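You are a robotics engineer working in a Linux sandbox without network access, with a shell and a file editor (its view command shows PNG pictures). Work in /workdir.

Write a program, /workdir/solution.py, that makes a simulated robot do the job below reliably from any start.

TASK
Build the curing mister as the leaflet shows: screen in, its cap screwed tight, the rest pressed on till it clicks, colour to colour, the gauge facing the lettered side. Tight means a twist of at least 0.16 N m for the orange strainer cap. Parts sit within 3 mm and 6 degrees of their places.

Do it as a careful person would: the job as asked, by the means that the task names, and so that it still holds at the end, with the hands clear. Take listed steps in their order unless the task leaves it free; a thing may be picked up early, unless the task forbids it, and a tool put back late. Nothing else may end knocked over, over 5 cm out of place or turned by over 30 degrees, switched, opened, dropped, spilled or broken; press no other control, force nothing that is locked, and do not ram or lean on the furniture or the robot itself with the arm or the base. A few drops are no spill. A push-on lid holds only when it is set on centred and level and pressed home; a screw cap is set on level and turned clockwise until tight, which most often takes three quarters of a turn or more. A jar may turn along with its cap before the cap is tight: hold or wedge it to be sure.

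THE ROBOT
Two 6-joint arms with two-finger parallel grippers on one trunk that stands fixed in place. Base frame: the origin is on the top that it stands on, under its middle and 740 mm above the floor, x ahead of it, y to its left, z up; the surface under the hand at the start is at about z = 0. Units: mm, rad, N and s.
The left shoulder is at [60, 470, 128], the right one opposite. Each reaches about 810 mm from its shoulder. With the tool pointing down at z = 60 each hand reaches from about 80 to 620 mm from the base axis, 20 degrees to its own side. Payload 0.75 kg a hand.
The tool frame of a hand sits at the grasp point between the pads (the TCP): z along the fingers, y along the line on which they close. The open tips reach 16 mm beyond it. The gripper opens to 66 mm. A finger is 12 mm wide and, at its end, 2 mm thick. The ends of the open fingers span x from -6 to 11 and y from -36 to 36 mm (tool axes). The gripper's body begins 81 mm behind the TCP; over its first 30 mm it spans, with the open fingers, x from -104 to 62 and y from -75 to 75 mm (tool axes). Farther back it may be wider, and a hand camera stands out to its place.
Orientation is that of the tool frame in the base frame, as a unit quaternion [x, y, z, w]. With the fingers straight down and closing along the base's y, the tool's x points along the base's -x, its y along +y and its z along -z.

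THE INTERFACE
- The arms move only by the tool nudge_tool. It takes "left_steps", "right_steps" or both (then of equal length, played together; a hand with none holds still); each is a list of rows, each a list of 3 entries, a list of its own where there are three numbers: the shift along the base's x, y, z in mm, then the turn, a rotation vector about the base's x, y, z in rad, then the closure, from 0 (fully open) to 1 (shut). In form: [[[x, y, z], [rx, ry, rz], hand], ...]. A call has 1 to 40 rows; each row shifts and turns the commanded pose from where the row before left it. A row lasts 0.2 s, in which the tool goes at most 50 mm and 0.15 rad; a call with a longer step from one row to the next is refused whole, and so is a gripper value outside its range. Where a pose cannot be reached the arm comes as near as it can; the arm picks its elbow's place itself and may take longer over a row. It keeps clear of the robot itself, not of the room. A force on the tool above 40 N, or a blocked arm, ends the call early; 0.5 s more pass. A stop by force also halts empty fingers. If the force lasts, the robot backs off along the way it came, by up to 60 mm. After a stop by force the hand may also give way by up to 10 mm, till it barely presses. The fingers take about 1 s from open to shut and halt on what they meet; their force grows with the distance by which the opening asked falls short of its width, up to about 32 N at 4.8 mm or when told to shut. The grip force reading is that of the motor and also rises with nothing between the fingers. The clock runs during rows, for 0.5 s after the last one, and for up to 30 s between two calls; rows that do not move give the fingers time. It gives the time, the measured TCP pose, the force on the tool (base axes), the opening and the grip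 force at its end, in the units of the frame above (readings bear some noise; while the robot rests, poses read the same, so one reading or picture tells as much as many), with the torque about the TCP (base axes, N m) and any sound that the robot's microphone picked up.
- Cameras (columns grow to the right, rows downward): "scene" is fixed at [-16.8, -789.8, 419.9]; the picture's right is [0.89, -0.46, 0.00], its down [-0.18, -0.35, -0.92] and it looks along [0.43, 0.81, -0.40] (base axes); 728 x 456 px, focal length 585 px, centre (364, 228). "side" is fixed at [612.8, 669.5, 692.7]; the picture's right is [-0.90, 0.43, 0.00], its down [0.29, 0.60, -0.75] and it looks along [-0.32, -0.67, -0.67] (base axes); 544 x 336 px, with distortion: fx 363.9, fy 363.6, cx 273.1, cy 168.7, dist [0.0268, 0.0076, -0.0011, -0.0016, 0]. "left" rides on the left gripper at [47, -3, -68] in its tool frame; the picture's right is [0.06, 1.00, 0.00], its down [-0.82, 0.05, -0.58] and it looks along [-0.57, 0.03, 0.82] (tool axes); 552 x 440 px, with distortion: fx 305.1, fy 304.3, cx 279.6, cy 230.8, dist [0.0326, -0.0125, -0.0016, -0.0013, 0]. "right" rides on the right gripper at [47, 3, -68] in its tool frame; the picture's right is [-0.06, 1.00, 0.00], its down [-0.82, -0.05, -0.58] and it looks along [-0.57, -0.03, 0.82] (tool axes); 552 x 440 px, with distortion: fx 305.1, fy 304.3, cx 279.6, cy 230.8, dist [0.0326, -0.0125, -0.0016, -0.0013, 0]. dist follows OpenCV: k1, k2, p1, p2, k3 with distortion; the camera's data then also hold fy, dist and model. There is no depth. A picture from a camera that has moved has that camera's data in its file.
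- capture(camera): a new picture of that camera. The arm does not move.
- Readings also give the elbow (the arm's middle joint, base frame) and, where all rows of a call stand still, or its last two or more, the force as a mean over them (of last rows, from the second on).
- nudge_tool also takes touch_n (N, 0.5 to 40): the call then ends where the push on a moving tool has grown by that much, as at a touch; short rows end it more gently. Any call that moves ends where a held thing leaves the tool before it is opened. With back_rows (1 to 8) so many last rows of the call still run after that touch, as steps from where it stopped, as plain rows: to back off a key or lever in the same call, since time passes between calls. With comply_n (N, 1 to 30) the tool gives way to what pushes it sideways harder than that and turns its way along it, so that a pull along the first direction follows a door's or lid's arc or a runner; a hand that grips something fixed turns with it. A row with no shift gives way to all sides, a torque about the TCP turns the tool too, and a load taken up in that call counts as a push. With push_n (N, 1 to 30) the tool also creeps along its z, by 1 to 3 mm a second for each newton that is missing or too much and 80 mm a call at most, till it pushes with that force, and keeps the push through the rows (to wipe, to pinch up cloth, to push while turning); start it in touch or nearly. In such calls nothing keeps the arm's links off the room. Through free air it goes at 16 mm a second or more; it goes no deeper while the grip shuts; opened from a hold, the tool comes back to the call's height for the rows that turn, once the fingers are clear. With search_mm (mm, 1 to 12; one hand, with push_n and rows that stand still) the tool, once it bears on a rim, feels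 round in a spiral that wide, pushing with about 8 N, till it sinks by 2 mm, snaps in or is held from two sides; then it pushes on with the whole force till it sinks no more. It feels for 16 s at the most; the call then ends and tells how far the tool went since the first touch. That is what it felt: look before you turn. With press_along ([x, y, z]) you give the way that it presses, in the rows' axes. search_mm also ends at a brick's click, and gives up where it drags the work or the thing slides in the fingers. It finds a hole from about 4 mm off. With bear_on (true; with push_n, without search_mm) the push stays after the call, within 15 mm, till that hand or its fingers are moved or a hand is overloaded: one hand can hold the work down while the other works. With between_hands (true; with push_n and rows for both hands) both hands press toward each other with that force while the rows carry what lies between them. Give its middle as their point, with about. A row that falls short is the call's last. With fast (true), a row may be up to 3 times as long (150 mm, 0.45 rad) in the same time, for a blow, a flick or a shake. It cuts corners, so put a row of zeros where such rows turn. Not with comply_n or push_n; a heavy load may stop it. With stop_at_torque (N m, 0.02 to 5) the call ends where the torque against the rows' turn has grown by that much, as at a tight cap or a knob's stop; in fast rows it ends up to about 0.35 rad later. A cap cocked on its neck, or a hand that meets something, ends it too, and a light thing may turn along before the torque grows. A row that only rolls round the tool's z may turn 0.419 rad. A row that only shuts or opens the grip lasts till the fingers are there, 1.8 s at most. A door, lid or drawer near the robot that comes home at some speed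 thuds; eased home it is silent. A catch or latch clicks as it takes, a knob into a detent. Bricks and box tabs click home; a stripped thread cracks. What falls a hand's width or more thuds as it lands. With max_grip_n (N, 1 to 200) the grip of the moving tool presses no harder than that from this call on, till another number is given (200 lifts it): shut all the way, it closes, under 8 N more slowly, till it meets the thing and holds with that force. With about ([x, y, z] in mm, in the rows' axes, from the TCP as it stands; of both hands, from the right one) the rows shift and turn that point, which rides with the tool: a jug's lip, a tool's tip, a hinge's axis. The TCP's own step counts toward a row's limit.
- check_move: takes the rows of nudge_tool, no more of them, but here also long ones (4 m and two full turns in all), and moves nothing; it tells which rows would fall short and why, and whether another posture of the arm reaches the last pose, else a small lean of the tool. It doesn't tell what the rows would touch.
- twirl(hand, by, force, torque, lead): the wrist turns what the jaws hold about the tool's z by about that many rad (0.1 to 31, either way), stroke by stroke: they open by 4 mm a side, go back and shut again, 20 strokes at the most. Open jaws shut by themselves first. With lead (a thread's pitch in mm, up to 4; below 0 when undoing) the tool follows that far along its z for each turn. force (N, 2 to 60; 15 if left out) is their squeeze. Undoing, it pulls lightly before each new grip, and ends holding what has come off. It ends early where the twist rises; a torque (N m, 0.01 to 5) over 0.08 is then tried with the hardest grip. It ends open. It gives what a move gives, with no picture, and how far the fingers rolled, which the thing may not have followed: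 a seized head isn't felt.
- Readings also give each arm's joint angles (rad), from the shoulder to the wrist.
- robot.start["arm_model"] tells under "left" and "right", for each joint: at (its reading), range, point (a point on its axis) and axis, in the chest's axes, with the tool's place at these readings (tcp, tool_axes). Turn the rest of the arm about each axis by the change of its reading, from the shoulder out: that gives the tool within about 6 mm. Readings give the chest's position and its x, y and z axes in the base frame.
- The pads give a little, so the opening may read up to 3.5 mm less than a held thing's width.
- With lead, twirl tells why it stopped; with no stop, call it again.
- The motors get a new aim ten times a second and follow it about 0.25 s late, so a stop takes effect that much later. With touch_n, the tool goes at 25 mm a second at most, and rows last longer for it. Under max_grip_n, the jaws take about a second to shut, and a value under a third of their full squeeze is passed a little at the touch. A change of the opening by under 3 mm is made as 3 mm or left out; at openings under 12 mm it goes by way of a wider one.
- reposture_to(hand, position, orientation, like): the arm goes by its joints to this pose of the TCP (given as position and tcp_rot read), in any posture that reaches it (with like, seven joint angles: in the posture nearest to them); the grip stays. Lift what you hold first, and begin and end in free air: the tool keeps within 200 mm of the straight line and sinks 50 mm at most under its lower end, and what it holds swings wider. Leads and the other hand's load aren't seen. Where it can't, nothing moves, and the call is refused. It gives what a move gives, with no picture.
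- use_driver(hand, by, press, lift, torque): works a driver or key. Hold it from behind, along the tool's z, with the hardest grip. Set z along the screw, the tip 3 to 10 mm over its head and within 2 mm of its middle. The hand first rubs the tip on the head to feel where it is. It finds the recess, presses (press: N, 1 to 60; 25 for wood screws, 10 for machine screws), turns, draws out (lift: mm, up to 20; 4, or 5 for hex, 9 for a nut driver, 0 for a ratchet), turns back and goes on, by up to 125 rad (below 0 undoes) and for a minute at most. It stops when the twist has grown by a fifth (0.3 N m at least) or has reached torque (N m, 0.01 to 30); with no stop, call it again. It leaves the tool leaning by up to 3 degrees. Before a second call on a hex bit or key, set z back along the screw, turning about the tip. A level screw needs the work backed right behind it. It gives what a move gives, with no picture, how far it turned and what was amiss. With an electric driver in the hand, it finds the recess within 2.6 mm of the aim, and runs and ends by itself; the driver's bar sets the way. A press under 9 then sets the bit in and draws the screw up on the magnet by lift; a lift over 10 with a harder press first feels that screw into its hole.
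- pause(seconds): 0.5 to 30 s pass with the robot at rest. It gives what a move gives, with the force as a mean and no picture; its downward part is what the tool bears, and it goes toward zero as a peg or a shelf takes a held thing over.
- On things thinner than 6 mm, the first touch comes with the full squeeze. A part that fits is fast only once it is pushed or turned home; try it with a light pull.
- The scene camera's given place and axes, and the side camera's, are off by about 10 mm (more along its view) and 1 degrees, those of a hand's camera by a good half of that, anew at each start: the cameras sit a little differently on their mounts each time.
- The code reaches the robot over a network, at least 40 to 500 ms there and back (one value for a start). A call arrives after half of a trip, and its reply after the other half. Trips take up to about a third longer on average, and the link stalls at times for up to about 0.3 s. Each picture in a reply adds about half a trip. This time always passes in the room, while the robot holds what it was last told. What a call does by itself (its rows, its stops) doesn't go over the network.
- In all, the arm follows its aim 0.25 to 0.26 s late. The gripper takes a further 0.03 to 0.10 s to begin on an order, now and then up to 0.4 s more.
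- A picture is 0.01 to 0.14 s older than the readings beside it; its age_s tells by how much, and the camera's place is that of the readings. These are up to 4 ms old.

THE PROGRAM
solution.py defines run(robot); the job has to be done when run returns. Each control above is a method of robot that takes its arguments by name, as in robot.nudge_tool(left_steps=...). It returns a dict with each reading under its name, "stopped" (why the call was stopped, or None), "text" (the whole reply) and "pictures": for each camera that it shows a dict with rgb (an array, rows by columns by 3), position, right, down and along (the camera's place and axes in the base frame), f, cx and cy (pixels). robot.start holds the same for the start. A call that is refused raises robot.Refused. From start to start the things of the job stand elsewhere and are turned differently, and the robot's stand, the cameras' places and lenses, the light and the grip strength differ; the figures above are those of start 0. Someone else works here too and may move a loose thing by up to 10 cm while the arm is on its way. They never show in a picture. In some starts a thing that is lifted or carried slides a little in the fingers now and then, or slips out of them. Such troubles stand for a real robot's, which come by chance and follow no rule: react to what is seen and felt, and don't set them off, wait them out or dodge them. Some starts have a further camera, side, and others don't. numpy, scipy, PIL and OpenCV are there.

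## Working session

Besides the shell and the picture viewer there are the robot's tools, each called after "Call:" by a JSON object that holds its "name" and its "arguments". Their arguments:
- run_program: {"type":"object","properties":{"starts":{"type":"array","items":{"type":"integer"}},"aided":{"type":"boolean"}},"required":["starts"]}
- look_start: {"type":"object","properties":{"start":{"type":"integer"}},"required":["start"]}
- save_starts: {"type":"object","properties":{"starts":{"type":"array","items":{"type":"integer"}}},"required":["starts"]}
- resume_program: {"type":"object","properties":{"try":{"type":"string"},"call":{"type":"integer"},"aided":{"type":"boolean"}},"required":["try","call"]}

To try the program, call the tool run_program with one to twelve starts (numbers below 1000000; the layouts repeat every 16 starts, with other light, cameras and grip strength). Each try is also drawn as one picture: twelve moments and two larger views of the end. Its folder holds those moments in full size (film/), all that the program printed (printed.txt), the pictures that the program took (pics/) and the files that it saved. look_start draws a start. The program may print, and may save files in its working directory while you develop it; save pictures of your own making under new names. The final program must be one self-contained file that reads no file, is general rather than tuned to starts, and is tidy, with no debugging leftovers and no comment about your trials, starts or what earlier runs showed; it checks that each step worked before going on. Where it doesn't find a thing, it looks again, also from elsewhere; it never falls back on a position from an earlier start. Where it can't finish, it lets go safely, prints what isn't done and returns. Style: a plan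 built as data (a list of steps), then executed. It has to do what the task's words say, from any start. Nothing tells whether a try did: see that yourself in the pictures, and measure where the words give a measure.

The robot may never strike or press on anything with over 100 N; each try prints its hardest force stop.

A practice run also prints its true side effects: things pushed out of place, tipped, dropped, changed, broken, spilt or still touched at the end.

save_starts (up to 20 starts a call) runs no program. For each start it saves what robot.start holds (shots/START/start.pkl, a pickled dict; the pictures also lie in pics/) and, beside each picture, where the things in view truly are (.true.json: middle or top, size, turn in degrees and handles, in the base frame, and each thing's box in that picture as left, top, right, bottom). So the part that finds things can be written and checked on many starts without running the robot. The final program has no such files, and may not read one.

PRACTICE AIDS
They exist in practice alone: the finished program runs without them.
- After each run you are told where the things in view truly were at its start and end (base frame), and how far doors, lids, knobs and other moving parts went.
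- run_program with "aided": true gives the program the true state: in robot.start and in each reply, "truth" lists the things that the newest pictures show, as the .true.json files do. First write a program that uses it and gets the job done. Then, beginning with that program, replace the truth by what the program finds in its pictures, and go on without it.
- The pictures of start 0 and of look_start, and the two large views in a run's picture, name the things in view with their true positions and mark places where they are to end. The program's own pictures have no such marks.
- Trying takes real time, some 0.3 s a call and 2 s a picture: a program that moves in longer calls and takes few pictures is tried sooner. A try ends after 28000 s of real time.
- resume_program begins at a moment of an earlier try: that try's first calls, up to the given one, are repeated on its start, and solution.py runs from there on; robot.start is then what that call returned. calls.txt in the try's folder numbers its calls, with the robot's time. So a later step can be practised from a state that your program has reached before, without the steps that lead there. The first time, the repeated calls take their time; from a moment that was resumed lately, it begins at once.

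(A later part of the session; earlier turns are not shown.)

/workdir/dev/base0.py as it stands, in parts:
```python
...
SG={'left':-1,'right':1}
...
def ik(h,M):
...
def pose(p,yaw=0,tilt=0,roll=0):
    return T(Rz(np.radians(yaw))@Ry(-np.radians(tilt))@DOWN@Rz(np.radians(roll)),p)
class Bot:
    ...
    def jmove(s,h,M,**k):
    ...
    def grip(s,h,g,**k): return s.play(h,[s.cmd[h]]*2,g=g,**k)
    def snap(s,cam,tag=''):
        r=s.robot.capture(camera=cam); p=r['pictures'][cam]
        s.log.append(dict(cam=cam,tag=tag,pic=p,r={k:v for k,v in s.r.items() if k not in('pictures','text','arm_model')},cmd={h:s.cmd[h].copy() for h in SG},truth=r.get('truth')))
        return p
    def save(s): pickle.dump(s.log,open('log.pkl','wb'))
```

View /workdir/view/m.png

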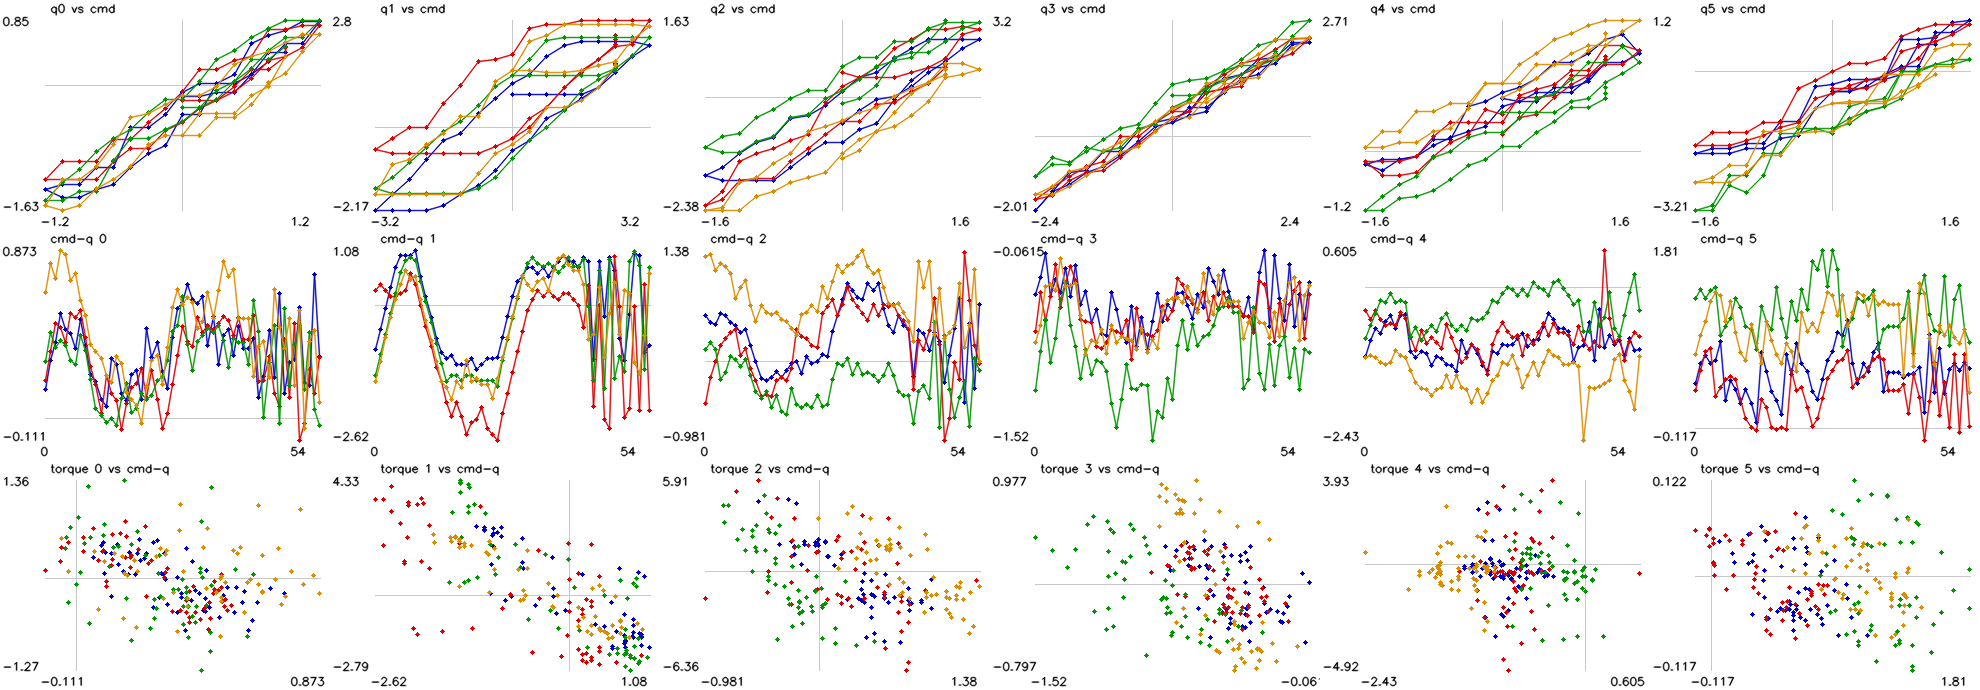

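```bash
cd /workdir && cat tools/logview.py && python3 tools/logview.py runs/006_start3/log.pkl view/m.png 4 0.8 0 2 5 7 11 13 15 17 && python3 - <<'EOF'
import pickle
L=pickle.load(open('runs/006_start3/log.pkl','rb'))
e=L[0]
print({k:v for k,v in e['pic'].items() if k!='rgb'})
print(e['r'])
print(e['truth'])
EOF
```

```text
import sys,pickle,cv2,numpy as np
# logview.py log out cols scale idx...
L=pickle.load(open(sys.argv[1],'rb')); out,cols,scale=sys.argv[2],int(sys.argv[3]),float(sys.argv[4])
if len(sys.argv)==5:
    for i,e in enumerate(L): print(i,e['cam'],e['tag'],end=' | ')
    sys.exit()
ims=[]
for a in sys.argv[5:]:
    i=int(a); im=L[i]['pic']['rgb'][::-1,::-1,::-1].copy()
    im=cv2.resize(im,None,fx=scale,fy=scale,interpolation=cv2.INTER_CUBIC if scale>1 else cv2.INTER_AREA)
    cv2.putText(im,'%d %s'%(i,L[i]['tag']),(5,18),0,0.55,(0,255,255),1,cv2.LINE_AA); ims.append(im)
h=max(i.shape[0] for i in ims);w=max(i.shape[1] for i in ims)
rows=(len(ims)+cols-1)//cols
M=np.zeros((rows*h,cols*w,3),np.uint8)
for k,i in enumerate(ims): M[k//cols*h:k//cols*h+i.shape[0],k%cols*w:k%cols*w+i.shape[1]]=i
cv2.imwrite(out,M)
{'position': array([  86.2, -174.4,  123.9]), 'right': array([-0.9877,  0.1542,  0.0269]), 'down': array([0.1272, 0.6903, 0.7121]), 'along': array([ 0.0913,  0.7069, -0.7015]), 'f': 305.1, 'cx': 279.6, 'cy': 230.8, 'fy': 304.3, 'dist': array([ 0.0326, -0.0125, -0.0016, -0.0013,  0.    ]), 'model': 'radial', 'age_s': 0.136}
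{'stopped': None, 'time': 10.6, 'left_position': [252.0, 329.1, 303.2], 'left_tcp_rot': [0.0, 1.0, -0.004, -0.004], 'left_contact_force': [5.0, -4.2, 5.3], 'left_torque': [0.16, 0.24, 0.04], 'left_width': 66.1, 'left_grip_force': 0.0, 'left_joint angles': [0.625, -0.367, 0.0, 1.689, 0.01, 1.822, 0.627], 'left_elbow': [18.0, 500.2, 429.2], 'right_position': [92.9, -115.2, 65.8], 'right_tcp_rot': [-0.668, 0.738, 0.067, 0.062], 'right_contact_force': [0.9, 2.0, 6.2], 'right_torque': [-0.46, -0.03, 0.07], 'right_width': 66.1, 'right_grip_force': 0.1, 'right_joint angles': [1.468, 0.031, 0.0, 2.117, 0.023, 0.813, -0.017], 'right_elbow': [66.9, -401.0, 426.1], "right joints allow a turn about the tool's z of": [2.967, -2.967], 'chest position': [-0.1, -0.0, 128.0], 'chest axes': [[1.0, 0.0, 0.0], [0.0, 1.0, 0.0], [0.0, 0.0, 1.0]], 'truth': [{'name': 'mister block', 'centre': [323.0, 78.0, 36.0], 'size': [300.0, 110.0, 47.0], 'yaw': -172.0, 'tilt': 0, 'foot_top_z': [12.0, 59.0]}, {'name': 'strainer screen', 'centre': [314.0, 375.0, 33.0], 'size': [23.0, 23.0, 42.0], 'yaw': 136.0, 'tilt': 0, 'foot_top_z': [12.0, 54.0]}, {'name': 'red riser', 'centre': [338.0, -380.0, 16.0], 'size': [21.0, 21.0, 78.0], 'yaw': -59.0, 'tilt': 105, 'foot_top_z': [-8.0, 40.0]}, {'name': 'red nozzle', 'centre': [485.0, -301.0, 21.0], 'size': [19.0, 19.0, 28.0], 'yaw': 94.0, 'tilt': 90, 'foot_top_z': [11.0, 32.0]}, {'name': 'red tap knob', 'centre': [213.0, -281.0, 26.0], 'size': [29.0, 29.0, 27.0], 'yaw': -30.0, 'tilt': 0, 'foot_top_z': [12.0, 39.0]}, {'name': 'yellow riser', 'centre': [413.0, -315.0, 64.0], 'size': [21.0, 21.0, 103.0], 'yaw': -90.0, 'tilt': 0, 'foot_top_z': [12.0, 115.0]}, {'name': 'yellow nozzle', 'centre': [500.0, -185.0, 22.0], 'size': [19.0, 19.0, 28.0], 'yaw': 116.0, 'tilt': 90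, 'foot_top_z': [10.0, 33.0]}, {'name': 'yellow tap knob', 'centre': [99.0, -68.0, 14.0], 'size': [29.0, 29.0, 27.0], 'yaw': -130.0, 'tilt': 94, 'foot_top_z': [-3.0, 32.0]}, {'name': 'green riser', 'centre': [413.0, -245.0, 76.0], 'size': [21.0, 21.0, 128.0], 'yaw': -90.0, 'tilt': 0, 'foot_top_z': [12.0, 140.0]}, {'name': 'green nozzle', 'centre': [457.0, -233.0, 22.0], 'size': [19.0, 19.0, 28.0], 'yaw': 118.0, 'tilt': 90, 'foot_top_z': [10.0, 34.0]}, {'name': 'green tap knob', 'centre': [309.0, -310.0, 26.0], 'size': [29.0, 29.0, 27.0], 'yaw': -32.0, 'tilt': 0, 'foot_top_z': [12.0, 39.0]}, {'name': 'pressure gauge', 'centre': [401.0, 400.0, 22.0], 'size': [40.0, 21.0, 60.0], 'yaw': -120.0, 'tilt': 91, 'foot_top_z': [11.0, 33.0]}, {'name': 'blue hose tail', 'centre': [406.0, 349.0, 22.0], 'size': [21.0, 21.0, 46.0], 'yaw': -130.0, 'tilt': 97, 'foot_top_z': [6.0, 38.0]}, {'name': 'black drain cap', 'centre': [171.0, 288.0, 10.0], 'size': [19.0, 19.0, 20.0], 'yaw': 96.0, 'tilt': 0, 'foot_top_z': [0.0, 20.0]}, {'name': 'orange strainer cap', 'centre': [194.0, 341.0, 33.0], 'size': [42.0, 42.0, 42.0], 'yaw': -133.0, 'tilt': 0, 'foot_top_z': [12.0, 54.0]}, {'name': 'mister ware board', 'centre': [353.0, 50.0, 12.0], 'size': [840.0, 330.0, 24.0], 'yaw': -90.0, 'tilt': 0, 'foot_top_z': [0.0, 24.0]}]}
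[{'name': 'mister block', 'centre': [323.0, 78.0, 36.0], 'size': [300.0, 110.0, 47.0], 'yaw': -172.0, 'tilt': 0, 'foot_top_z': [12.0, 59.0]}, {'name': 'strainer screen', 'centre': [314.0, 375.0, 33.0], 'size': [23.0, 23.0, 42.0], 'yaw': 136.0, 'tilt': 0, 'foot_top_z': [12.0, 54.0]}, {'name': 'red riser', 'centre': [338.0, -380.0, 16.0], 'size': [21.0, 21.0, 78.0], 'yaw': -59.0, 'tilt': 105, 'foot_top_z': [-8.0, 40.0]}, {'name': 'red nozzle', 'centre': [485.0, -301.0, 21.0], 'size': [19.0, 19.0, 28.0], 'yaw': 94.0, 'tilt': 90, 'foot_top_z': [11.0, 32.0]}, {'name': 'red tap knob', 'centre': [213.0, -281.0, 26.0], 'size': [29.0, 29.0, 27.0], 'yaw': -30.0, 'tilt': 0, 'foot_top_z': [12.0, 39.0]}, {'name': 'yellow riser', 'centre': [413.0, -315.0, 64.0], 'size': [21.0, 21.0, 103.0], 'yaw': -90.0, 'tilt': 0, 'foot_top_z': [12.0, 115.0]}, {'name': 'yellow nozzle', 'centre': [500.0, -185.0, 22.0], 'size': [19.0, 19.0, 28.0], 'yaw': 116.0, 'tilt': 90, 'foot_top_z': [10.0, 33.0]}, {'name': 'yellow tap knob', 'centre': [99.0, -68.0, 14.0], 'size': [29.0, 29.0, 27.0], 'yaw': -130.0, 'tilt': 94, 'foot_top_z': [-3.0, 32.0]}, {'name': 'green riser', 'centre': [413.0, -245.0, 76.0], 'size': [21.0, 21.0, 128.0], 'yaw': -90.0, 'tilt': 0, 'foot_top_z': [12.0, 140.0]}, {'name': 'green nozzle', 'centre': [457.0, -233.0, 22.0], 'size': [19.0, 19.0, 28.0], 'yaw': 118.0, 'tilt': 90, 'foot_top_z': [10.0, 34.0]}, {'name': 'green tap knob', 'centre': [309.0, -310.0, 26.0], 'size': [29.0, 29.0, 27.0], 'yaw': -32.0, 'tilt': 0, 'foot_top_z': [12.0, 39.0]}, {'name': 'pressure gauge', 'centre': [401.0, 400.0, 22.0], 'size': [40.0, 21.0, 60.0], 'yaw': -120.0, 'tilt': 91, 'foot_top_z': [11.0, 33.0]}, {'name': 'blue hose tail', 'centre': [406.0, 349.0, 22.0], 'size': [21.0, 21.0, 46.0], 'yaw': -130.0, 'tilt':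 97, 'foot_top_z': [6.0, 38.0]}, {'name': 'black drain cap', 'centre': [171.0, 288.0, 10.0], 'size': [19.0, 19.0, 20.0], 'yaw': 96.0, 'tilt': 0, 'foot_top_z': [0.0, 20.0]}, {'name': 'orange strainer cap', 'centre': [194.0, 341.0, 33.0], 'size': [42.0, 42.0, 42.0], 'yaw': -133.0, 'tilt': 0, 'foot_top_z': [12.0, 54.0]}, {'name': 'mister ware board', 'centre': [353.0, 50.0, 12.0], 'size': [840.0, 330.0, 24.0], 'yaw': -90.0, 'tilt': 0, 'foot_top_z': [0.0, 24.0]}]
```

View /workdir/view/m.png

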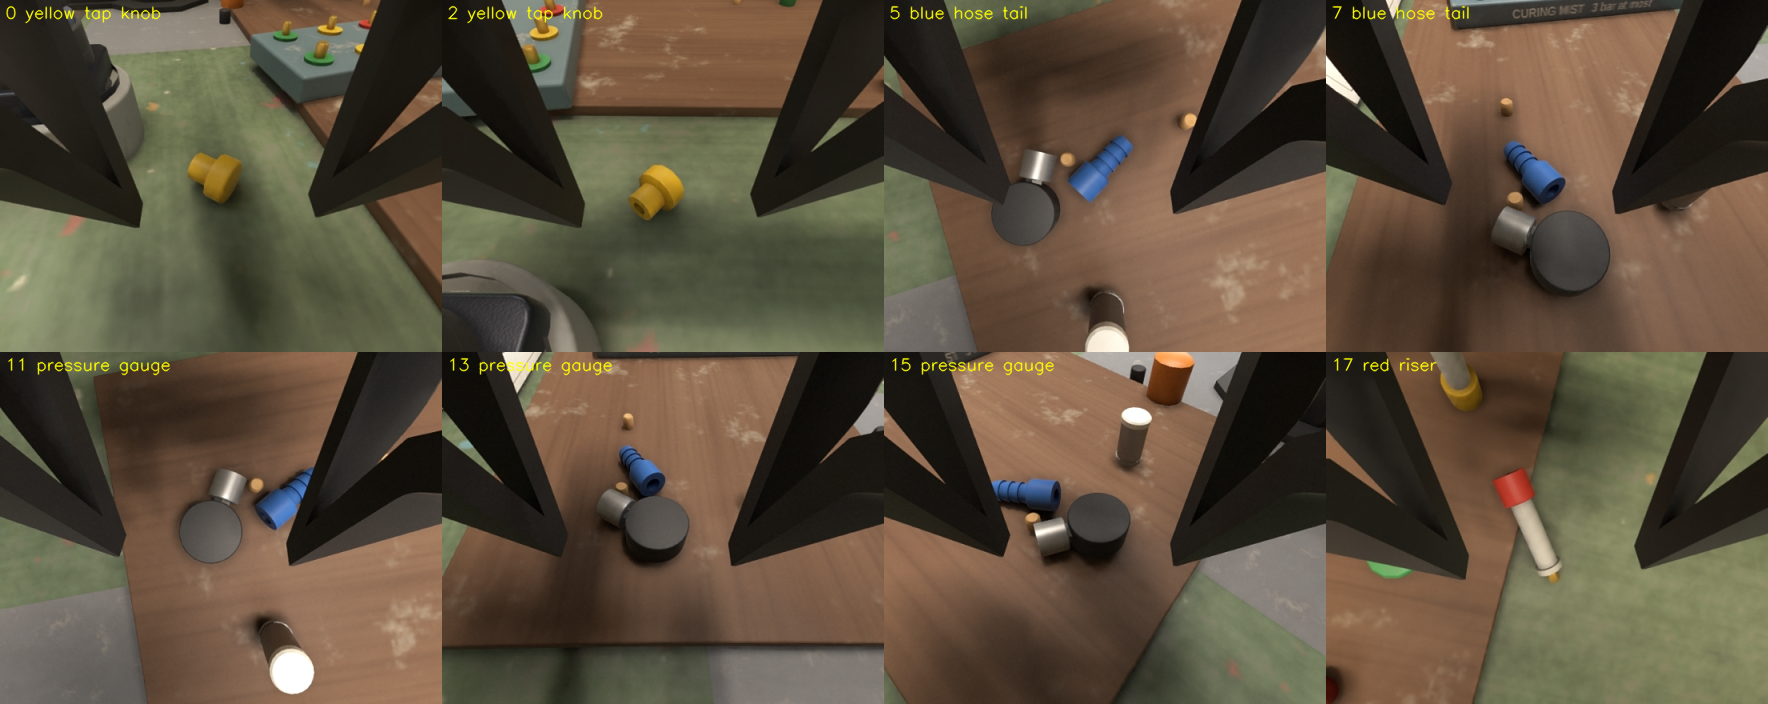

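```bash
cd /workdir
cat > dev/exp4.py <<'EOF'
def run(robot):
    b=Bot(robot); rng=np.random.default_rng(int(abs(robot.start['left_position'][0]*10)))
    def look(h,target,dist,off,dyaw=0,tag=''):
        s=SG[h]; t=np.array(target,float); yaw=np.degrees(np.arctan2(t[1]+470*s,t[0]-60))+dyaw
        for k in range(6):
            M=pose([0,0,0],yaw,off-35+5*k); ax=M[:3,:3]@np.array([-.57,0,.82])
            M[:3,3]=t-ax*dist-M[:3,:3]@np.array([47,0,-68.])
            if ik(h,M) is not None: break
        else: print('no',h,target); return
        b.jmove(h,M); b.snap(h,tag)
    for h in SG: b.jmove(h,pose([250,-330*SG[h],280],0,0))
    for h in SG:
        s=SG[h]; j=lambda:rng.uniform(-15,15)
        for x,y in ((190,-330),(200,-170),(430,-190),(440,-360)):
            look(h,[x+j(),(y if s>0 else -y+30)+j(),12],300,25,j(),'survey')
        look(h,[360,30,38],300,35,0,'block'); look(h,[360,30,38],220,45,40,'block'); look(h,[360,30,38],220,45,-40,'block')
        b.jmove(h,pose([250,-330*SG[h],280],0,0))
    if abs(robot.start['left_position'][0]-286.2)<1.5:
        b.jmove('left',pose([300,110,300],-90,55))
        for g in (0,.7):
            b.grip('right',g)
            for yaw,tilt,roll in ((90,0,0),(0,0,0),(90,0,170),(180,0,0),(45,0,0),(90,80,0),(90,80,90)):
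                b.jmove('right',pose([300,-150+(60 if tilt else 0),200+(90 if tilt else 0)],yaw,tilt,roll)); b.snap('left','gripper')
        b.jmove('right',pose([300,-150,220],90,0,0))
    b.save()
EOF
cat dev/base0.py dev/exp4.py > solution.py
```

```text
(no output)
```

Call:
{"name": "run_program", "arguments": {"starts": [0,17,18,19,20,21,22,25,27,28,30,31], "aided": true}}

```text
start 0: the program ran to its end; ended at 126 s after 64 calls; force stops 0; side effects: none; picture: runs/008_start0/film.png
truly, at the start (base frame, mm): mister block middle [371.0, 174.0, 36.0], turned -179.0 degrees; strainer screen middle [162.0, 213.0, 21.0], turned 159.0 degrees; red riser middle [355.0, -176.0, 22.0], turned -179.0 degrees; red nozzle middle [480.0, -338.0, 22.0], turned 60.0 degrees; red tap knob middle [195.0, -386.0, 14.0], turned 1.0 degrees; yellow riser middle [413.0, -315.0, 64.0], turned -90.0 degrees; yellow nozzle middle [326.0, -397.0, 10.0], turned -112.0 degrees; yellow tap knob middle [292.0, -187.0, 26.0], turned 21.0 degrees; green riser middle [413.0, -245.0, 76.0], turned -90.0 degrees; green nozzle middle [454.0, -282.0, 22.0], turned -172.0 degrees; green tap knob middle [269.0, -347.0, 26.0], turned -13.0 degrees; pressure gauge middle [386.0, 285.0, 22.0], turned -53.0 degrees; blue hose tail middle [509.0, 308.0, 22.0], turned 107.0 degrees; black drain cap middle [161.0, 304.0, 10.0], turned 162.0 degrees; orange strainer cap middle [259.0, 392.0, 33.0], turned 71.0 degrees; mister ware board middle [353.0, 50.0, 12.0], turned -90.0 degrees
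truly, at the end (base frame, mm): mister block middle [371.0, 174.0, 36.0], turned -179.0 degrees; strainer screen middle [162.0, 213.0, 21.0], turned 159.0 degrees; red riser middle [355.0, -176.0, 22.0], turned -179.0 degrees; red nozzle middle [480.0, -338.0, 22.0], turned 60.0 degrees; red tap knob middle [195.0, -386.0, 14.0], turned 1.0 degrees; yellow riser middle [413.0, -315.0, 64.0], turned -90.0 degrees; yellow nozzle middle [326.0, -397.0, 10.0], turned -112.0 degrees; yellow tap knob middle [292.0, -187.0, 26.0], turned 21.0 degrees; green riser middle [413.0, -245.0, 76.0], turned -90.0 degrees; green nozzle middle [454.0, -282.0, 22.0], turned -172.0 degrees; green tap knob middle [269.0, -347.0, 26.0], turned -13.0 degrees; pressure gauge middle [386.0, 285.0, 22.0], turned -53.0 degrees; blue hose tail middle [509.0, 308.0, 22.0], turned 107.0 degrees; black drain cap middle [161.0, 304.0, 10.0], turned 162.0 degrees; orange strainer cap middle [259.0, 392.0, 33.0], turned 71.0 degrees; mister ware board middle [353.0, 50.0, 12.0], turned -90.0 degrees

start 17: the program ran to its end; ended at 60 s after 32 calls; force stops 0; side effects: none; picture: runs/008_start17/film.png
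truly, at the start (base frame, mm): mister block middle [356.0, 97.0, 36.0], turned -70.0 degrees; strainer screen middle [337.0, 467.0, 33.0], turned 178.0 degrees; red riser middle [493.0, -343.0, 22.0], turned 110.0 degrees; red nozzle middle [455.0, -349.0, 22.0], turned -59.0 degrees; red tap knob middle [285.0, -330.0, 26.0], turned -173.0 degrees; yellow riser middle [413.0, -315.0, 64.0], turned -90.0 degrees; yellow nozzle middle [498.0, -244.0, 22.0], turned -124.0 degrees; yellow tap knob middle [159.0, -207.0, 14.0], turned -153.0 degrees; green riser middle [413.0, -245.0, 76.0], turned -90.0 degrees; green nozzle middle [450.0, -190.0, 22.0], turned -145.0 degrees; green tap knob middle [311.0, -388.0, 14.0], turned -170.0 degrees; pressure gauge middle [483.0, 290.0, 22.0], turned -30.0 degrees; blue hose tail middle [497.0, 350.0, 22.0], turned 132.0 degrees; black drain cap middle [237.0, 326.0, 22.0], turned 109.0 degrees; orange strainer cap middle [137.0, 337.0, 21.0], turned -86.0 degrees; mister ware board middle [353.0, 50.0, 12.0], turned -90.0 degrees
truly, at the end (base frame, mm): mister block middle [356.0, 97.0, 36.0], turned -70.0 degrees; strainer screen middle [337.0, 467.0, 33.0], turned 178.0 degrees; red riser middle [493.0, -343.0, 22.0], turned 110.0 degrees; red nozzle middle [455.0, -349.0, 22.0], turned -59.0 degrees; red tap knob middle [285.0, -330.0, 26.0], turned -173.0 degrees; yellow riser middle [413.0, -315.0, 64.0], turned -90.0 degrees; yellow nozzle middle [498.0, -244.0, 22.0], turned -124.0 degrees; yellow tap knob middle [159.0, -207.0, 14.0], turned -153.0 degrees; green riser middle [413.0, -245.0, 76.0], turned -90.0 degrees; green nozzle middle [450.0, -190.0, 22.0], turned -145.0 degrees; green tap knob middle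 [311.0, -388.0, 14.0], turned -170.0 degrees; pressure gauge middle [483.0, 290.0, 22.0], turned -30.0 degrees; blue hose tail middle [497.0, 350.0, 22.0], turned 132.0 degrees; black drain cap middle [237.0, 326.0, 22.0], turned 109.0 degrees; orange strainer cap middle [137.0, 337.0, 21.0], turned -86.0 degrees; mister ware board middle [353.0, 50.0, 12.0], turned -90.0 degrees

start 18: the program ran to its end; ended at 50 s after 32 calls; force stops 0; side effects: none; picture: runs/008_start18/film.png
truly, at the start (base frame, mm): mister block middle [371.0, 68.0, 36.0], turned -179.0 degrees; strainer screen middle [326.0, 397.0, 33.0], turned -166.0 degrees; red riser middle [472.0, -229.0, 22.0], turned 123.0 degrees; red nozzle middle [495.0, -305.0, 22.0], turned 0.0 degrees; red tap knob middle [252.0, -413.0, 14.0], turned -100.0 degrees; yellow riser middle [413.0, -315.0, 64.0], turned -90.0 degrees; yellow nozzle middle [395.0, -180.0, 22.0], turned -87.0 degrees; yellow tap knob middle [174.0, -223.0, 14.0], turned -34.0 degrees; green riser middle [413.0, -245.0, 76.0], turned -90.0 degrees; green nozzle middle [378.0, -364.0, 22.0], turned -104.0 degrees; green tap knob middle [275.0, -282.0, 26.0], turned 25.0 degrees; pressure gauge middle [436.0, 377.0, 22.0], turned 60.0 degrees; blue hose tail middle [498.0, 372.0, 22.0], turned -72.0 degrees; black drain cap middle [267.0, 312.0, 22.0], turned -117.0 degrees; orange strainer cap middle [192.0, 323.0, 33.0], turned 110.0 degrees; mister ware board middle [353.0, 50.0, 12.0], turned -90.0 degrees
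truly, at the end (base frame, mm): mister block middle [371.0, 68.0, 36.0], turned -179.0 degrees; strainer screen middle [326.0, 397.0, 33.0], turned -166.0 degrees; red riser middle [472.0, -229.0, 22.0], turned 123.0 degrees; red nozzle middle [495.0, -305.0, 22.0], turned 0.0 degrees; red tap knob middle [252.0, -413.0, 14.0], turned -100.0 degrees; yellow riser middle [413.0, -315.0, 64.0], turned -90.0 degrees; yellow nozzle middle [395.0, -180.0, 22.0], turned -87.0 degrees; yellow tap knob middle [174.0, -223.0, 14.0], turned -34.0 degrees; green riser middle [413.0, -245.0, 76.0], turned -90.0 degrees; green nozzle middle [378.0, -364.0, 22.0], turned -104.0 degrees; green tap knob middle [275.0, -282.0, 26.0], turned 25.0 degrees; pressure gauge middle [436.0, 377.0, 22.0], turned 60.0 degrees; blue hose tail middle [498.0, 372.0, 22.0], turned -72.0 degrees; black drain cap middle [267.0, 312.0, 22.0], turned -117.0 degrees; orange strainer cap middle [192.0, 323.0, 33.0], turned 110.0 degrees; mister ware board middle [353.0, 50.0, 12.0], turned -90.0 degrees

start 19: the program ran to its end; ended at 58 s after 32 calls; force stops 0; side effects: none; picture: runs/008_start19/film.png
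truly, at the start (base frame, mm): mister block middle [323.0, 78.0, 36.0], turned -172.0 degrees; strainer screen middle [314.0, 375.0, 33.0], turned 136.0 degrees; red riser middle [338.0, -380.0, 16.0], turned -59.0 degrees; red nozzle middle [485.0, -301.0, 21.0], turned 94.0 degrees; red tap knob middle [213.0, -281.0, 26.0], turned -30.0 degrees; yellow riser middle [413.0, -315.0, 64.0], turned -90.0 degrees; yellow nozzle middle [500.0, -185.0, 22.0], turned 116.0 degrees; yellow tap knob middle [99.0, -68.0, 14.0], turned -130.0 degrees; green riser middle [413.0, -245.0, 76.0], turned -90.0 degrees; green nozzle middle [457.0, -233.0, 22.0], turned 118.0 degrees; green tap knob middle [309.0, -310.0, 26.0], turned -32.0 degrees; pressure gauge middle [401.0, 400.0, 22.0], turned -120.0 degrees; blue hose tail middle [406.0, 349.0, 22.0], turned -130.0 degrees; black drain cap middle [171.0, 288.0, 10.0], turned 96.0 degrees; orange strainer cap middle [194.0, 341.0, 33.0], turned -133.0 degrees; mister ware board middle [353.0, 50.0, 12.0], turned -90.0 degrees
truly, at the end (base frame, mm): mister block middle [323.0, 78.0, 36.0], turned -172.0 degrees; strainer screen middle [314.0, 375.0, 33.0], turned 136.0 degrees; red riser middle [338.0, -380.0, 16.0], turned -59.0 degrees; red nozzle middle [485.0, -301.0, 21.0], turned 94.0 degrees; red tap knob middle [213.0, -281.0, 26.0], turned -30.0 degrees; yellow riser middle [413.0, -315.0, 64.0], turned -90.0 degrees; yellow nozzle middle [500.0, -185.0, 22.0], turned 116.0 degrees; yellow tap knob middle [99.0, -68.0, 14.0], turned -130.0 degrees; green riser middle [413.0, -245.0, 76.0], turned -90.0 degrees; green nozzle middle [457.0, -233.0, 22.0], turned 118.0 degrees; green tap knob middle [309.0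, -310.0, 26.0], turned -32.0 degrees; pressure gauge middle [401.0, 400.0, 22.0], turned -120.0 degrees; blue hose tail middle [406.0, 349.0, 22.0], turned -130.0 degrees; black drain cap middle [171.0, 288.0, 10.0], turned 96.0 degrees; orange strainer cap middle [194.0, 341.0, 33.0], turned -133.0 degrees; mister ware board middle [353.0, 50.0, 12.0], turned -90.0 degrees

start 20: the program ran to its end; ended at 50 s after 32 calls; force stops 0; side effects: none; picture: runs/008_start20/film.png
truly, at the start (base frame, mm): mister block middle [376.0, 28.0, 36.0], turned 89.0 degrees; strainer screen middle [156.0, 221.0, 11.0], turned -88.0 degrees; red riser middle [380.0, -358.0, 22.0], turned -84.0 degrees; red nozzle middle [552.0, -239.0, 10.0], turned 71.0 degrees; red tap knob middle [249.0, -260.0, 26.0], turned -150.0 degrees; yellow riser middle [413.0, -315.0, 64.0], turned -90.0 degrees; yellow nozzle middle [469.0, -447.0, 10.0], turned -95.0 degrees; yellow tap knob middle [244.0, -118.0, 26.0], turned -162.0 degrees; green riser middle [413.0, -245.0, 76.0], turned -90.0 degrees; green nozzle middle [360.0, -210.0, 21.0], turned -115.0 degrees; green tap knob middle [314.0, -291.0, 26.0], turned -58.0 degrees; pressure gauge middle [443.0, 363.0, 22.0], turned 124.0 degrees; blue hose tail middle [363.0, 320.0, 22.0], turned -138.0 degrees; black drain cap middle [233.0, 263.0, 22.0], turned -2.0 degrees; orange strainer cap middle [245.0, 421.0, 33.0], turned 82.0 degrees; mister ware board middle [353.0, 50.0, 12.0], turned -90.0 degrees
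truly, at the end (base frame, mm): mister block middle [376.0, 28.0, 36.0], turned 89.0 degrees; strainer screen middle [156.0, 221.0, 11.0], turned -88.0 degrees; red riser middle [380.0, -358.0, 22.0], turned -84.0 degrees; red nozzle middle [552.0, -239.0, 10.0], turned 71.0 degrees; red tap knob middle [249.0, -260.0, 26.0], turned -150.0 degrees; yellow riser middle [413.0, -315.0, 64.0], turned -90.0 degrees; yellow nozzle middle [469.0, -447.0, 10.0], turned -95.0 degrees; yellow tap knob middle [244.0, -118.0, 26.0], turned -162.0 degrees; green riser middle [413.0, -245.0, 76.0], turned -90.0 degrees; green nozzle middle [360.0, -210.0, 21.0], turned -115.0 degrees; green tap knob middle [314.0, -291.0, 26.0], turned -58.0 degrees; pressure gauge middle [443.0, 363.0, 22.0], turned 124.0 degrees; blue hose tail middle [363.0, 320.0, 22.0], turned -138.0 degrees; black drain cap middle [233.0, 263.0, 22.0], turned -2.0 degrees; orange strainer cap middle [245.0, 421.0, 33.0], turned 82.0 degrees; mister ware board middle [353.0, 50.0, 12.0], turned -90.0 degrees

start 21: the program ran to its end; ended at 51 s after 32 calls; force stops 0; side effects: none; picture: runs/008_start21/film.png
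truly, at the start (base frame, mm): mister block middle [375.0, 56.0, 36.0], turned 50.0 degrees; strainer screen middle [370.0, 439.0, 33.0], turned 159.0 degrees; red riser middle [469.0, -291.0, 22.0], turned -141.0 degrees; red nozzle middle [462.0, -232.0, 22.0], turned 4.0 degrees; red tap knob middle [203.0, -302.0, 26.0], turned -82.0 degrees; yellow riser middle [413.0, -325.0, 64.0], turned -90.0 degrees; yellow nozzle middle [378.0, -218.0, 22.0], turned -115.0 degrees; yellow tap knob middle [282.0, -131.0, 26.0], turned 119.0 degrees; green riser middle [413.0, -255.0, 76.0], turned -90.0 degrees; green nozzle middle [389.0, -375.0, 22.0], turned -147.0 degrees; green tap knob middle [284.0, -295.0, 26.0], turned 52.0 degrees; pressure gauge middle [472.0, 301.0, 22.0], turned 156.0 degrees; blue hose tail middle [380.0, 288.0, 22.0], turned -111.0 degrees; black drain cap middle [241.0, 421.0, 22.0], turned -103.0 degrees; orange strainer cap middle [156.0, 282.0, 21.0], turned -86.0 degrees; mister ware board middle [355.0, 40.0, 12.0], turned -90.0 degrees
truly, at the end (base frame, mm): mister block middle [375.0, 56.0, 36.0], turned 50.0 degrees; strainer screen middle [370.0, 439.0, 33.0], turned 159.0 degrees; red riser middle [469.0, -291.0, 22.0], turned -141.0 degrees; red nozzle middle [462.0, -232.0, 22.0], turned 4.0 degrees; red tap knob middle [203.0, -302.0, 26.0], turned -82.0 degrees; yellow riser middle [413.0, -325.0, 64.0], turned -90.0 degrees; yellow nozzle middle [378.0, -218.0, 22.0], turned -115.0 degrees; yellow tap knob middle [282.0, -131.0, 26.0], turned 119.0 degrees; green riser middle [413.0, -255.0, 76.0], turned -90.0 degrees; green nozzle middle [389.0, -375.0, 22.0], turned -147.0 degrees; green tap knob middle [284.0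, -295.0, 26.0], turned 52.0 degrees; pressure gauge middle [472.0, 301.0, 22.0], turned 156.0 degrees; blue hose tail middle [380.0, 288.0, 22.0], turned -111.0 degrees; black drain cap middle [241.0, 421.0, 22.0], turned -103.0 degrees; orange strainer cap middle [156.0, 282.0, 21.0], turned -86.0 degrees; mister ware board middle [355.0, 40.0, 12.0], turned -90.0 degrees

start 22: the program ran to its end; ended at 54 s after 32 calls; force stops 0; side effects: none; picture: runs/008_start22/film.png
truly, at the start (base frame, mm): mister block middle [323.0, 22.0, 36.0], turned -163.0 degrees; strainer screen middle [200.0, 199.0, 33.0], turned -23.0 degrees; red riser middle [531.0, -179.0, 16.0], turned 120.0 degrees; red nozzle middle [374.0, -215.0, 21.0], turned 156.0 degrees; red tap knob middle [168.0, -265.0, 14.0], turned 86.0 degrees; yellow riser middle [413.0, -315.0, 64.0], turned -90.0 degrees; yellow nozzle middle [426.0, -354.0, 21.0], turned -169.0 degrees; yellow tap knob middle [206.0, -150.0, 26.0], turned -4.0 degrees; green riser middle [413.0, -245.0, 76.0], turned -90.0 degrees; green nozzle middle [313.0, -118.0, 21.0], turned 155.0 degrees; green tap knob middle [302.0, -252.0, 26.0], turned -26.0 degrees; pressure gauge middle [448.0, 274.0, 22.0], turned -177.0 degrees; blue hose tail middle [436.0, 346.0, 22.0], turned 31.0 degrees; black drain cap middle [162.0, 284.0, 10.0], turned 119.0 degrees; orange strainer cap middle [309.0, 427.0, 33.0], turned -111.0 degrees; mister ware board middle [353.0, 50.0, 12.0], turned -90.0 degrees
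truly, at the end (base frame, mm): mister block middle [323.0, 22.0, 36.0], turned -163.0 degrees; strainer screen middle [200.0, 199.0, 33.0], turned -23.0 degrees; red riser middle [531.0, -179.0, 16.0], turned 120.0 degrees; red nozzle middle [374.0, -215.0, 21.0], turned 156.0 degrees; red tap knob middle [168.0, -265.0, 14.0], turned 86.0 degrees; yellow riser middle [413.0, -315.0, 64.0], turned -90.0 degrees; yellow nozzle middle [426.0, -354.0, 21.0], turned -169.0 degrees; yellow tap knob middle [206.0, -150.0, 26.0], turned -4.0 degrees; green riser middle [413.0, -245.0, 76.0], turned -90.0 degrees; green nozzle middle [313.0, -118.0, 21.0], turned 155.0 degrees; green tap knob middle [302.0, -252.0, 26.0], turned -26.0 degrees; pressure gauge middle [448.0, 274.0, 22.0], turned -177.0 degrees; blue hose tail middle [436.0, 346.0, 22.0], turned 31.0 degrees; black drain cap middle [162.0, 284.0, 10.0], turned 119.0 degrees; orange strainer cap middle [309.0, 427.0, 33.0], turned -111.0 degrees; mister ware board middle [353.0, 50.0, 12.0], turned -90.0 degrees

start 25: the program ran to its end; ended at 50 s after 32 calls; force stops 0; side effects: none; picture: runs/008_start25/film.png
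truly, at the start (base frame, mm): mister block middle [401.0, 55.0, 36.0], turned 79.0 degrees; strainer screen middle [268.0, 204.0, 33.0], turned -103.0 degrees; red riser middle [398.0, -355.0, 20.0], turned -36.0 degrees; red nozzle middle [472.0, -360.0, 22.0], turned 18.0 degrees; red tap knob middle [163.0, -250.0, 14.0], turned -101.0 degrees; yellow riser middle [413.0, -315.0, 64.0], turned -90.0 degrees; yellow nozzle middle [428.0, -413.0, 9.0], turned 41.0 degrees; yellow tap knob middle [166.0, -178.0, 14.0], turned 103.0 degrees; green riser middle [413.0, -245.0, 76.0], turned -90.0 degrees; green nozzle middle [338.0, -196.0, 22.0], turned 147.0 degrees; green tap knob middle [291.0, -250.0, 26.0], turned -36.0 degrees; pressure gauge middle [483.0, 292.0, 22.0], turned 161.0 degrees; blue hose tail middle [414.0, 397.0, 22.0], turned 3.0 degrees; black drain cap middle [289.0, 312.0, 22.0], turned 8.0 degrees; orange strainer cap middle [142.0, 283.0, 21.0], turned -96.0 degrees; mister ware board middle [353.0, 50.0, 12.0], turned -90.0 degrees
truly, at the end (base frame, mm): mister block middle [401.0, 55.0, 36.0], turned 79.0 degrees; strainer screen middle [268.0, 204.0, 33.0], turned -103.0 degrees; red riser middle [398.0, -355.0, 20.0], turned -36.0 degrees; red nozzle middle [472.0, -360.0, 22.0], turned 18.0 degrees; red tap knob middle [163.0, -250.0, 14.0], turned -101.0 degrees; yellow riser middle [413.0, -315.0, 64.0], turned -90.0 degrees; yellow nozzle middle [428.0, -413.0, 9.0], turned 41.0 degrees; yellow tap knob middle [166.0, -178.0, 14.0], turned 103.0 degrees; green riser middle [413.0, -245.0, 76.0], turned -90.0 degrees; green nozzle middle [338.0, -196.0, 22.0], turned 147.0 degrees; green tap knob middle [291.0, -250.0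, 26.0], turned -36.0 degrees; pressure gauge middle [483.0, 292.0, 22.0], turned 161.0 degrees; blue hose tail middle [414.0, 397.0, 22.0], turned 3.0 degrees; black drain cap middle [289.0, 312.0, 22.0], turned 8.0 degrees; orange strainer cap middle [142.0, 283.0, 21.0], turned -96.0 degrees; mister ware board middle [353.0, 50.0, 12.0], turned -90.0 degrees

start 27: the program ran to its end; ended at 51 s after 32 calls; force stops 0; side effects: none; picture: runs/008_start27/film.png
truly, at the start (base frame, mm): mister block middle [324.0, 3.0, 36.0], turned 178.0 degrees; strainer screen middle [158.0, 197.0, 11.0], turned 90.0 degrees; red riser middle [499.0, -365.0, 20.0], turned -59.0 degrees; red nozzle middle [396.0, -402.0, 9.0], turned -120.0 degrees; red tap knob middle [323.0, -455.0, 14.0], turned -157.0 degrees; yellow riser middle [413.0, -315.0, 64.0], turned -90.0 degrees; yellow nozzle middle [476.0, -319.0, 21.0], turned -109.0 degrees; yellow tap knob middle [219.0, -192.0, 26.0], turned 176.0 degrees; green riser middle [413.0, -245.0, 76.0], turned -90.0 degrees; green nozzle middle [432.0, -181.0, 22.0], turned 173.0 degrees; green tap knob middle [163.0, -264.0, 14.0], turned -152.0 degrees; pressure gauge middle [509.0, 381.0, 22.0], turned -121.0 degrees; blue hose tail middle [465.0, 317.0, 22.0], turned 175.0 degrees; black drain cap middle [169.0, 345.0, 9.0], turned 78.0 degrees; orange strainer cap middle [285.0, 328.0, 33.0], turned -64.0 degrees; mister ware board middle [353.0, 50.0, 12.0], turned -90.0 degrees
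truly, at the end (base frame, mm): mister block middle [324.0, 3.0, 36.0], turned 178.0 degrees; strainer screen middle [158.0, 197.0, 11.0], turned 90.0 degrees; red riser middle [499.0, -365.0, 20.0], turned -59.0 degrees; red nozzle middle [396.0, -402.0, 9.0], turned -120.0 degrees; red tap knob middle [323.0, -455.0, 14.0], turned -157.0 degrees; yellow riser middle [413.0, -315.0, 64.0], turned -90.0 degrees; yellow nozzle middle [476.0, -319.0, 21.0], turned -109.0 degrees; yellow tap knob middle [219.0, -192.0, 26.0], turned 176.0 degrees; green riser middle [413.0, -245.0, 76.0], turned -90.0 degrees; green nozzle middle [432.0, -181.0, 22.0], turned 173.0 degrees; green tap knob middle [163.0, -264.0, 14.0], turned -152.0 degrees; pressure gauge middle [509.0, 381.0, 22.0], turned -121.0 degrees; blue hose tail middle [465.0, 317.0, 22.0], turned 175.0 degrees; black drain cap middle [169.0, 345.0, 9.0], turned 78.0 degrees; orange strainer cap middle [285.0, 328.0, 33.0], turned -64.0 degrees; mister ware board middle [353.0, 50.0, 12.0], turned -90.0 degrees

start 28: the program ran to its end; ended at 53 s after 32 calls; force stops 0; side effects: none; picture: runs/008_start28/film.png
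truly, at the start (base frame, mm): mister block middle [437.0, 69.0, 36.0], turned -97.0 degrees; strainer screen middle [344.0, 308.0, 33.0], turned 99.0 degrees; red riser middle [499.0, -251.0, 21.0], turned -88.0 degrees; red nozzle middle [363.0, -200.0, 21.0], turned 43.0 degrees; red tap knob middle [322.0, -251.0, 26.0], turned -86.0 degrees; yellow riser middle [413.0, -315.0, 64.0], turned -90.0 degrees; yellow nozzle middle [466.0, -368.0, 22.0], turned 134.0 degrees; yellow tap knob middle [162.0, -220.0, 14.0], turned 15.0 degrees; green riser middle [413.0, -245.0, 76.0], turned -90.0 degrees; green nozzle middle [481.0, -288.0, 21.0], turned 112.0 degrees; green tap knob middle [134.0, -326.0, 14.0], turned -5.0 degrees; pressure gauge middle [503.0, 282.0, 22.0], turned -65.0 degrees; blue hose tail middle [483.0, 385.0, 22.0], turned 119.0 degrees; black drain cap middle [297.0, 281.0, 22.0], turned 0.0 degrees; orange strainer cap middle [223.0, 274.0, 33.0], turned -89.0 degrees; mister ware board middle [353.0, 50.0, 12.0], turned -90.0 degrees
truly, at the end (base frame, mm): mister block middle [437.0, 69.0, 36.0], turned -97.0 degrees; strainer screen middle [344.0, 308.0, 33.0], turned 99.0 degrees; red riser middle [499.0, -251.0, 21.0], turned -88.0 degrees; red nozzle middle [363.0, -200.0, 21.0], turned 43.0 degrees; red tap knob middle [322.0, -251.0, 26.0], turned -86.0 degrees; yellow riser middle [413.0, -315.0, 64.0], turned -90.0 degrees; yellow nozzle middle [466.0, -368.0, 22.0], turned 134.0 degrees; yellow tap knob middle [162.0, -220.0, 14.0], turned 15.0 degrees; green riser middle [413.0, -245.0, 76.0], turned -90.0 degrees; green nozzle middle [481.0, -288.0, 21.0], turned 112.0 degrees; green tap knob middle [134.0, -326.0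, 14.0], turned -5.0 degrees; pressure gauge middle [503.0, 282.0, 22.0], turned -65.0 degrees; blue hose tail middle [483.0, 385.0, 22.0], turned 119.0 degrees; black drain cap middle [297.0, 281.0, 22.0], turned 0.0 degrees; orange strainer cap middle [223.0, 274.0, 33.0], turned -89.0 degrees; mister ware board middle [353.0, 50.0, 12.0], turned -90.0 degrees

start 30: the program ran to its end; ended at 51 s after 32 calls; force stops 0; side effects: none; picture: runs/008_start30/film.png
truly, at the start (base frame, mm): mister block middle [350.0, 85.0, 36.0], turned 98.0 degrees; strainer screen middle [194.0, 252.0, 33.0], turned -115.0 degrees; red riser middle [368.0, -330.0, 22.0], turned -87.0 degrees; red nozzle middle [428.0, -352.0, 22.0], turned 173.0 degrees; red tap knob middle [311.0, -260.0, 26.0], turned 37.0 degrees; yellow riser middle [413.0, -315.0, 64.0], turned -90.0 degrees; yellow nozzle middle [487.0, -320.0, 22.0], turned -174.0 degrees; yellow tap knob middle [226.0, -142.0, 26.0], turned -112.0 degrees; green riser middle [413.0, -245.0, 76.0], turned -90.0 degrees; green nozzle middle [480.0, -201.0, 22.0], turned 173.0 degrees; green tap knob middle [273.0, -333.0, 26.0], turned 126.0 degrees; pressure gauge middle [452.0, 371.0, 22.0], turned -135.0 degrees; blue hose tail middle [385.0, 360.0, 22.0], turned -86.0 degrees; black drain cap middle [224.0, 378.0, 22.0], turned 172.0 degrees; orange strainer cap middle [263.0, 328.0, 33.0], turned -15.0 degrees; mister ware board middle [353.0, 50.0, 12.0], turned -90.0 degrees
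truly, at the end (base frame, mm): mister block middle [350.0, 85.0, 36.0], turned 98.0 degrees; strainer screen middle [194.0, 252.0, 33.0], turned -115.0 degrees; red riser middle [368.0, -330.0, 22.0], turned -87.0 degrees; red nozzle middle [428.0, -352.0, 22.0], turned 173.0 degrees; red tap knob middle [311.0, -260.0, 26.0], turned 37.0 degrees; yellow riser middle [413.0, -315.0, 64.0], turned -90.0 degrees; yellow nozzle middle [487.0, -320.0, 22.0], turned -174.0 degrees; yellow tap knob middle [226.0, -142.0, 26.0], turned -112.0 degrees; green riser middle [413.0, -245.0, 76.0], turned -90.0 degrees; green nozzle middle [480.0, -201.0, 22.0], turned 173.0 degrees; green tap knob middle [273.0, -333.0, 26.0], turned 126.0 degrees; pressure gauge middle [452.0, 371.0, 22.0], turned -135.0 degrees; blue hose tail middle [385.0, 360.0, 22.0], turned -86.0 degrees; black drain cap middle [224.0, 378.0, 22.0], turned 172.0 degrees; orange strainer cap middle [263.0, 328.0, 33.0], turned -15.0 degrees; mister ware board middle [353.0, 50.0, 12.0], turned -90.0 degrees

start 31: the program ran to its end; ended at 56 s after 32 calls; force stops 0; side effects: none; picture: runs/008_start31/film.png
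truly, at the start (base frame, mm): mister block middle [324.0, -35.0, 36.0], turned 178.0 degrees; strainer screen middle [196.0, 203.0, 33.0], turned -164.0 degrees; red riser middle [465.0, -345.0, 20.0], turned -164.0 degrees; red nozzle middle [488.0, -270.0, 21.0], turned 144.0 degrees; red tap knob middle [223.0, -307.0, 26.0], turned -99.0 degrees; yellow riser middle [410.0, -304.0, 64.0], turned -90.0 degrees; yellow nozzle middle [349.0, -282.0, 21.0], turned -135.0 degrees; yellow tap knob middle [122.0, -202.0, 14.0], turned -168.0 degrees; green riser middle [410.0, -234.0, 76.0], turned -90.0 degrees; green nozzle middle [347.0, -341.0, 21.0], turned -160.0 degrees; green tap knob middle [271.0, -417.0, 14.0], turned -134.0 degrees; pressure gauge middle [514.0, 402.0, 22.0], turned -59.0 degrees; blue hose tail middle [419.0, 318.0, 22.0], turned -112.0 degrees; black drain cap middle [212.0, 332.0, 22.0], turned 148.0 degrees; orange strainer cap middle [262.0, 451.0, 33.0], turned 146.0 degrees; mister ware board middle [352.0, 61.0, 12.0], turned -90.0 degrees
truly, at the end (base frame, mm): mister block middle [324.0, -35.0, 36.0], turned 178.0 degrees; strainer screen middle [196.0, 203.0, 33.0], turned -164.0 degrees; red riser middle [465.0, -345.0, 20.0], turned -164.0 degrees; red nozzle middle [488.0, -270.0, 21.0], turned 144.0 degrees; red tap knob middle [223.0, -307.0, 26.0], turned -99.0 degrees; yellow riser middle [410.0, -304.0, 64.0], turned -90.0 degrees; yellow nozzle middle [349.0, -282.0, 21.0], turned -135.0 degrees; yellow tap knob middle [122.0, -202.0, 14.0], turned -168.0 degrees; green riser middle [410.0, -234.0, 76.0], turned -90.0 degrees; green nozzle middle [347.0, -341.0, 21.0], turned -160.0 degrees; green tap knob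 middle [271.0, -417.0, 14.0], turned -134.0 degrees; pressure gauge middle [514.0, 402.0, 22.0], turned -59.0 degrees; blue hose tail middle [419.0, 318.0, 22.0], turned -112.0 degrees; black drain cap middle [212.0, 332.0, 22.0], turned 148.0 degrees; orange strainer cap middle [262.0, 451.0, 33.0], turned 146.0 degrees; mister ware board middle [352.0, 61.0, 12.0], turned -90.0 degrees
```

```bash
cd /workdir && python3 tools/logview.py runs/008_start0/log.pkl view/m.png 4 0.85 14 15 16 17 19 20 21 22 23 24 26 27 && python3 tools/logview.py runs/008_start17/log.pkl view/n.png 5 0.7 0 1 2 3 4 7 8 9 10 12
```

```text
(no output)
```

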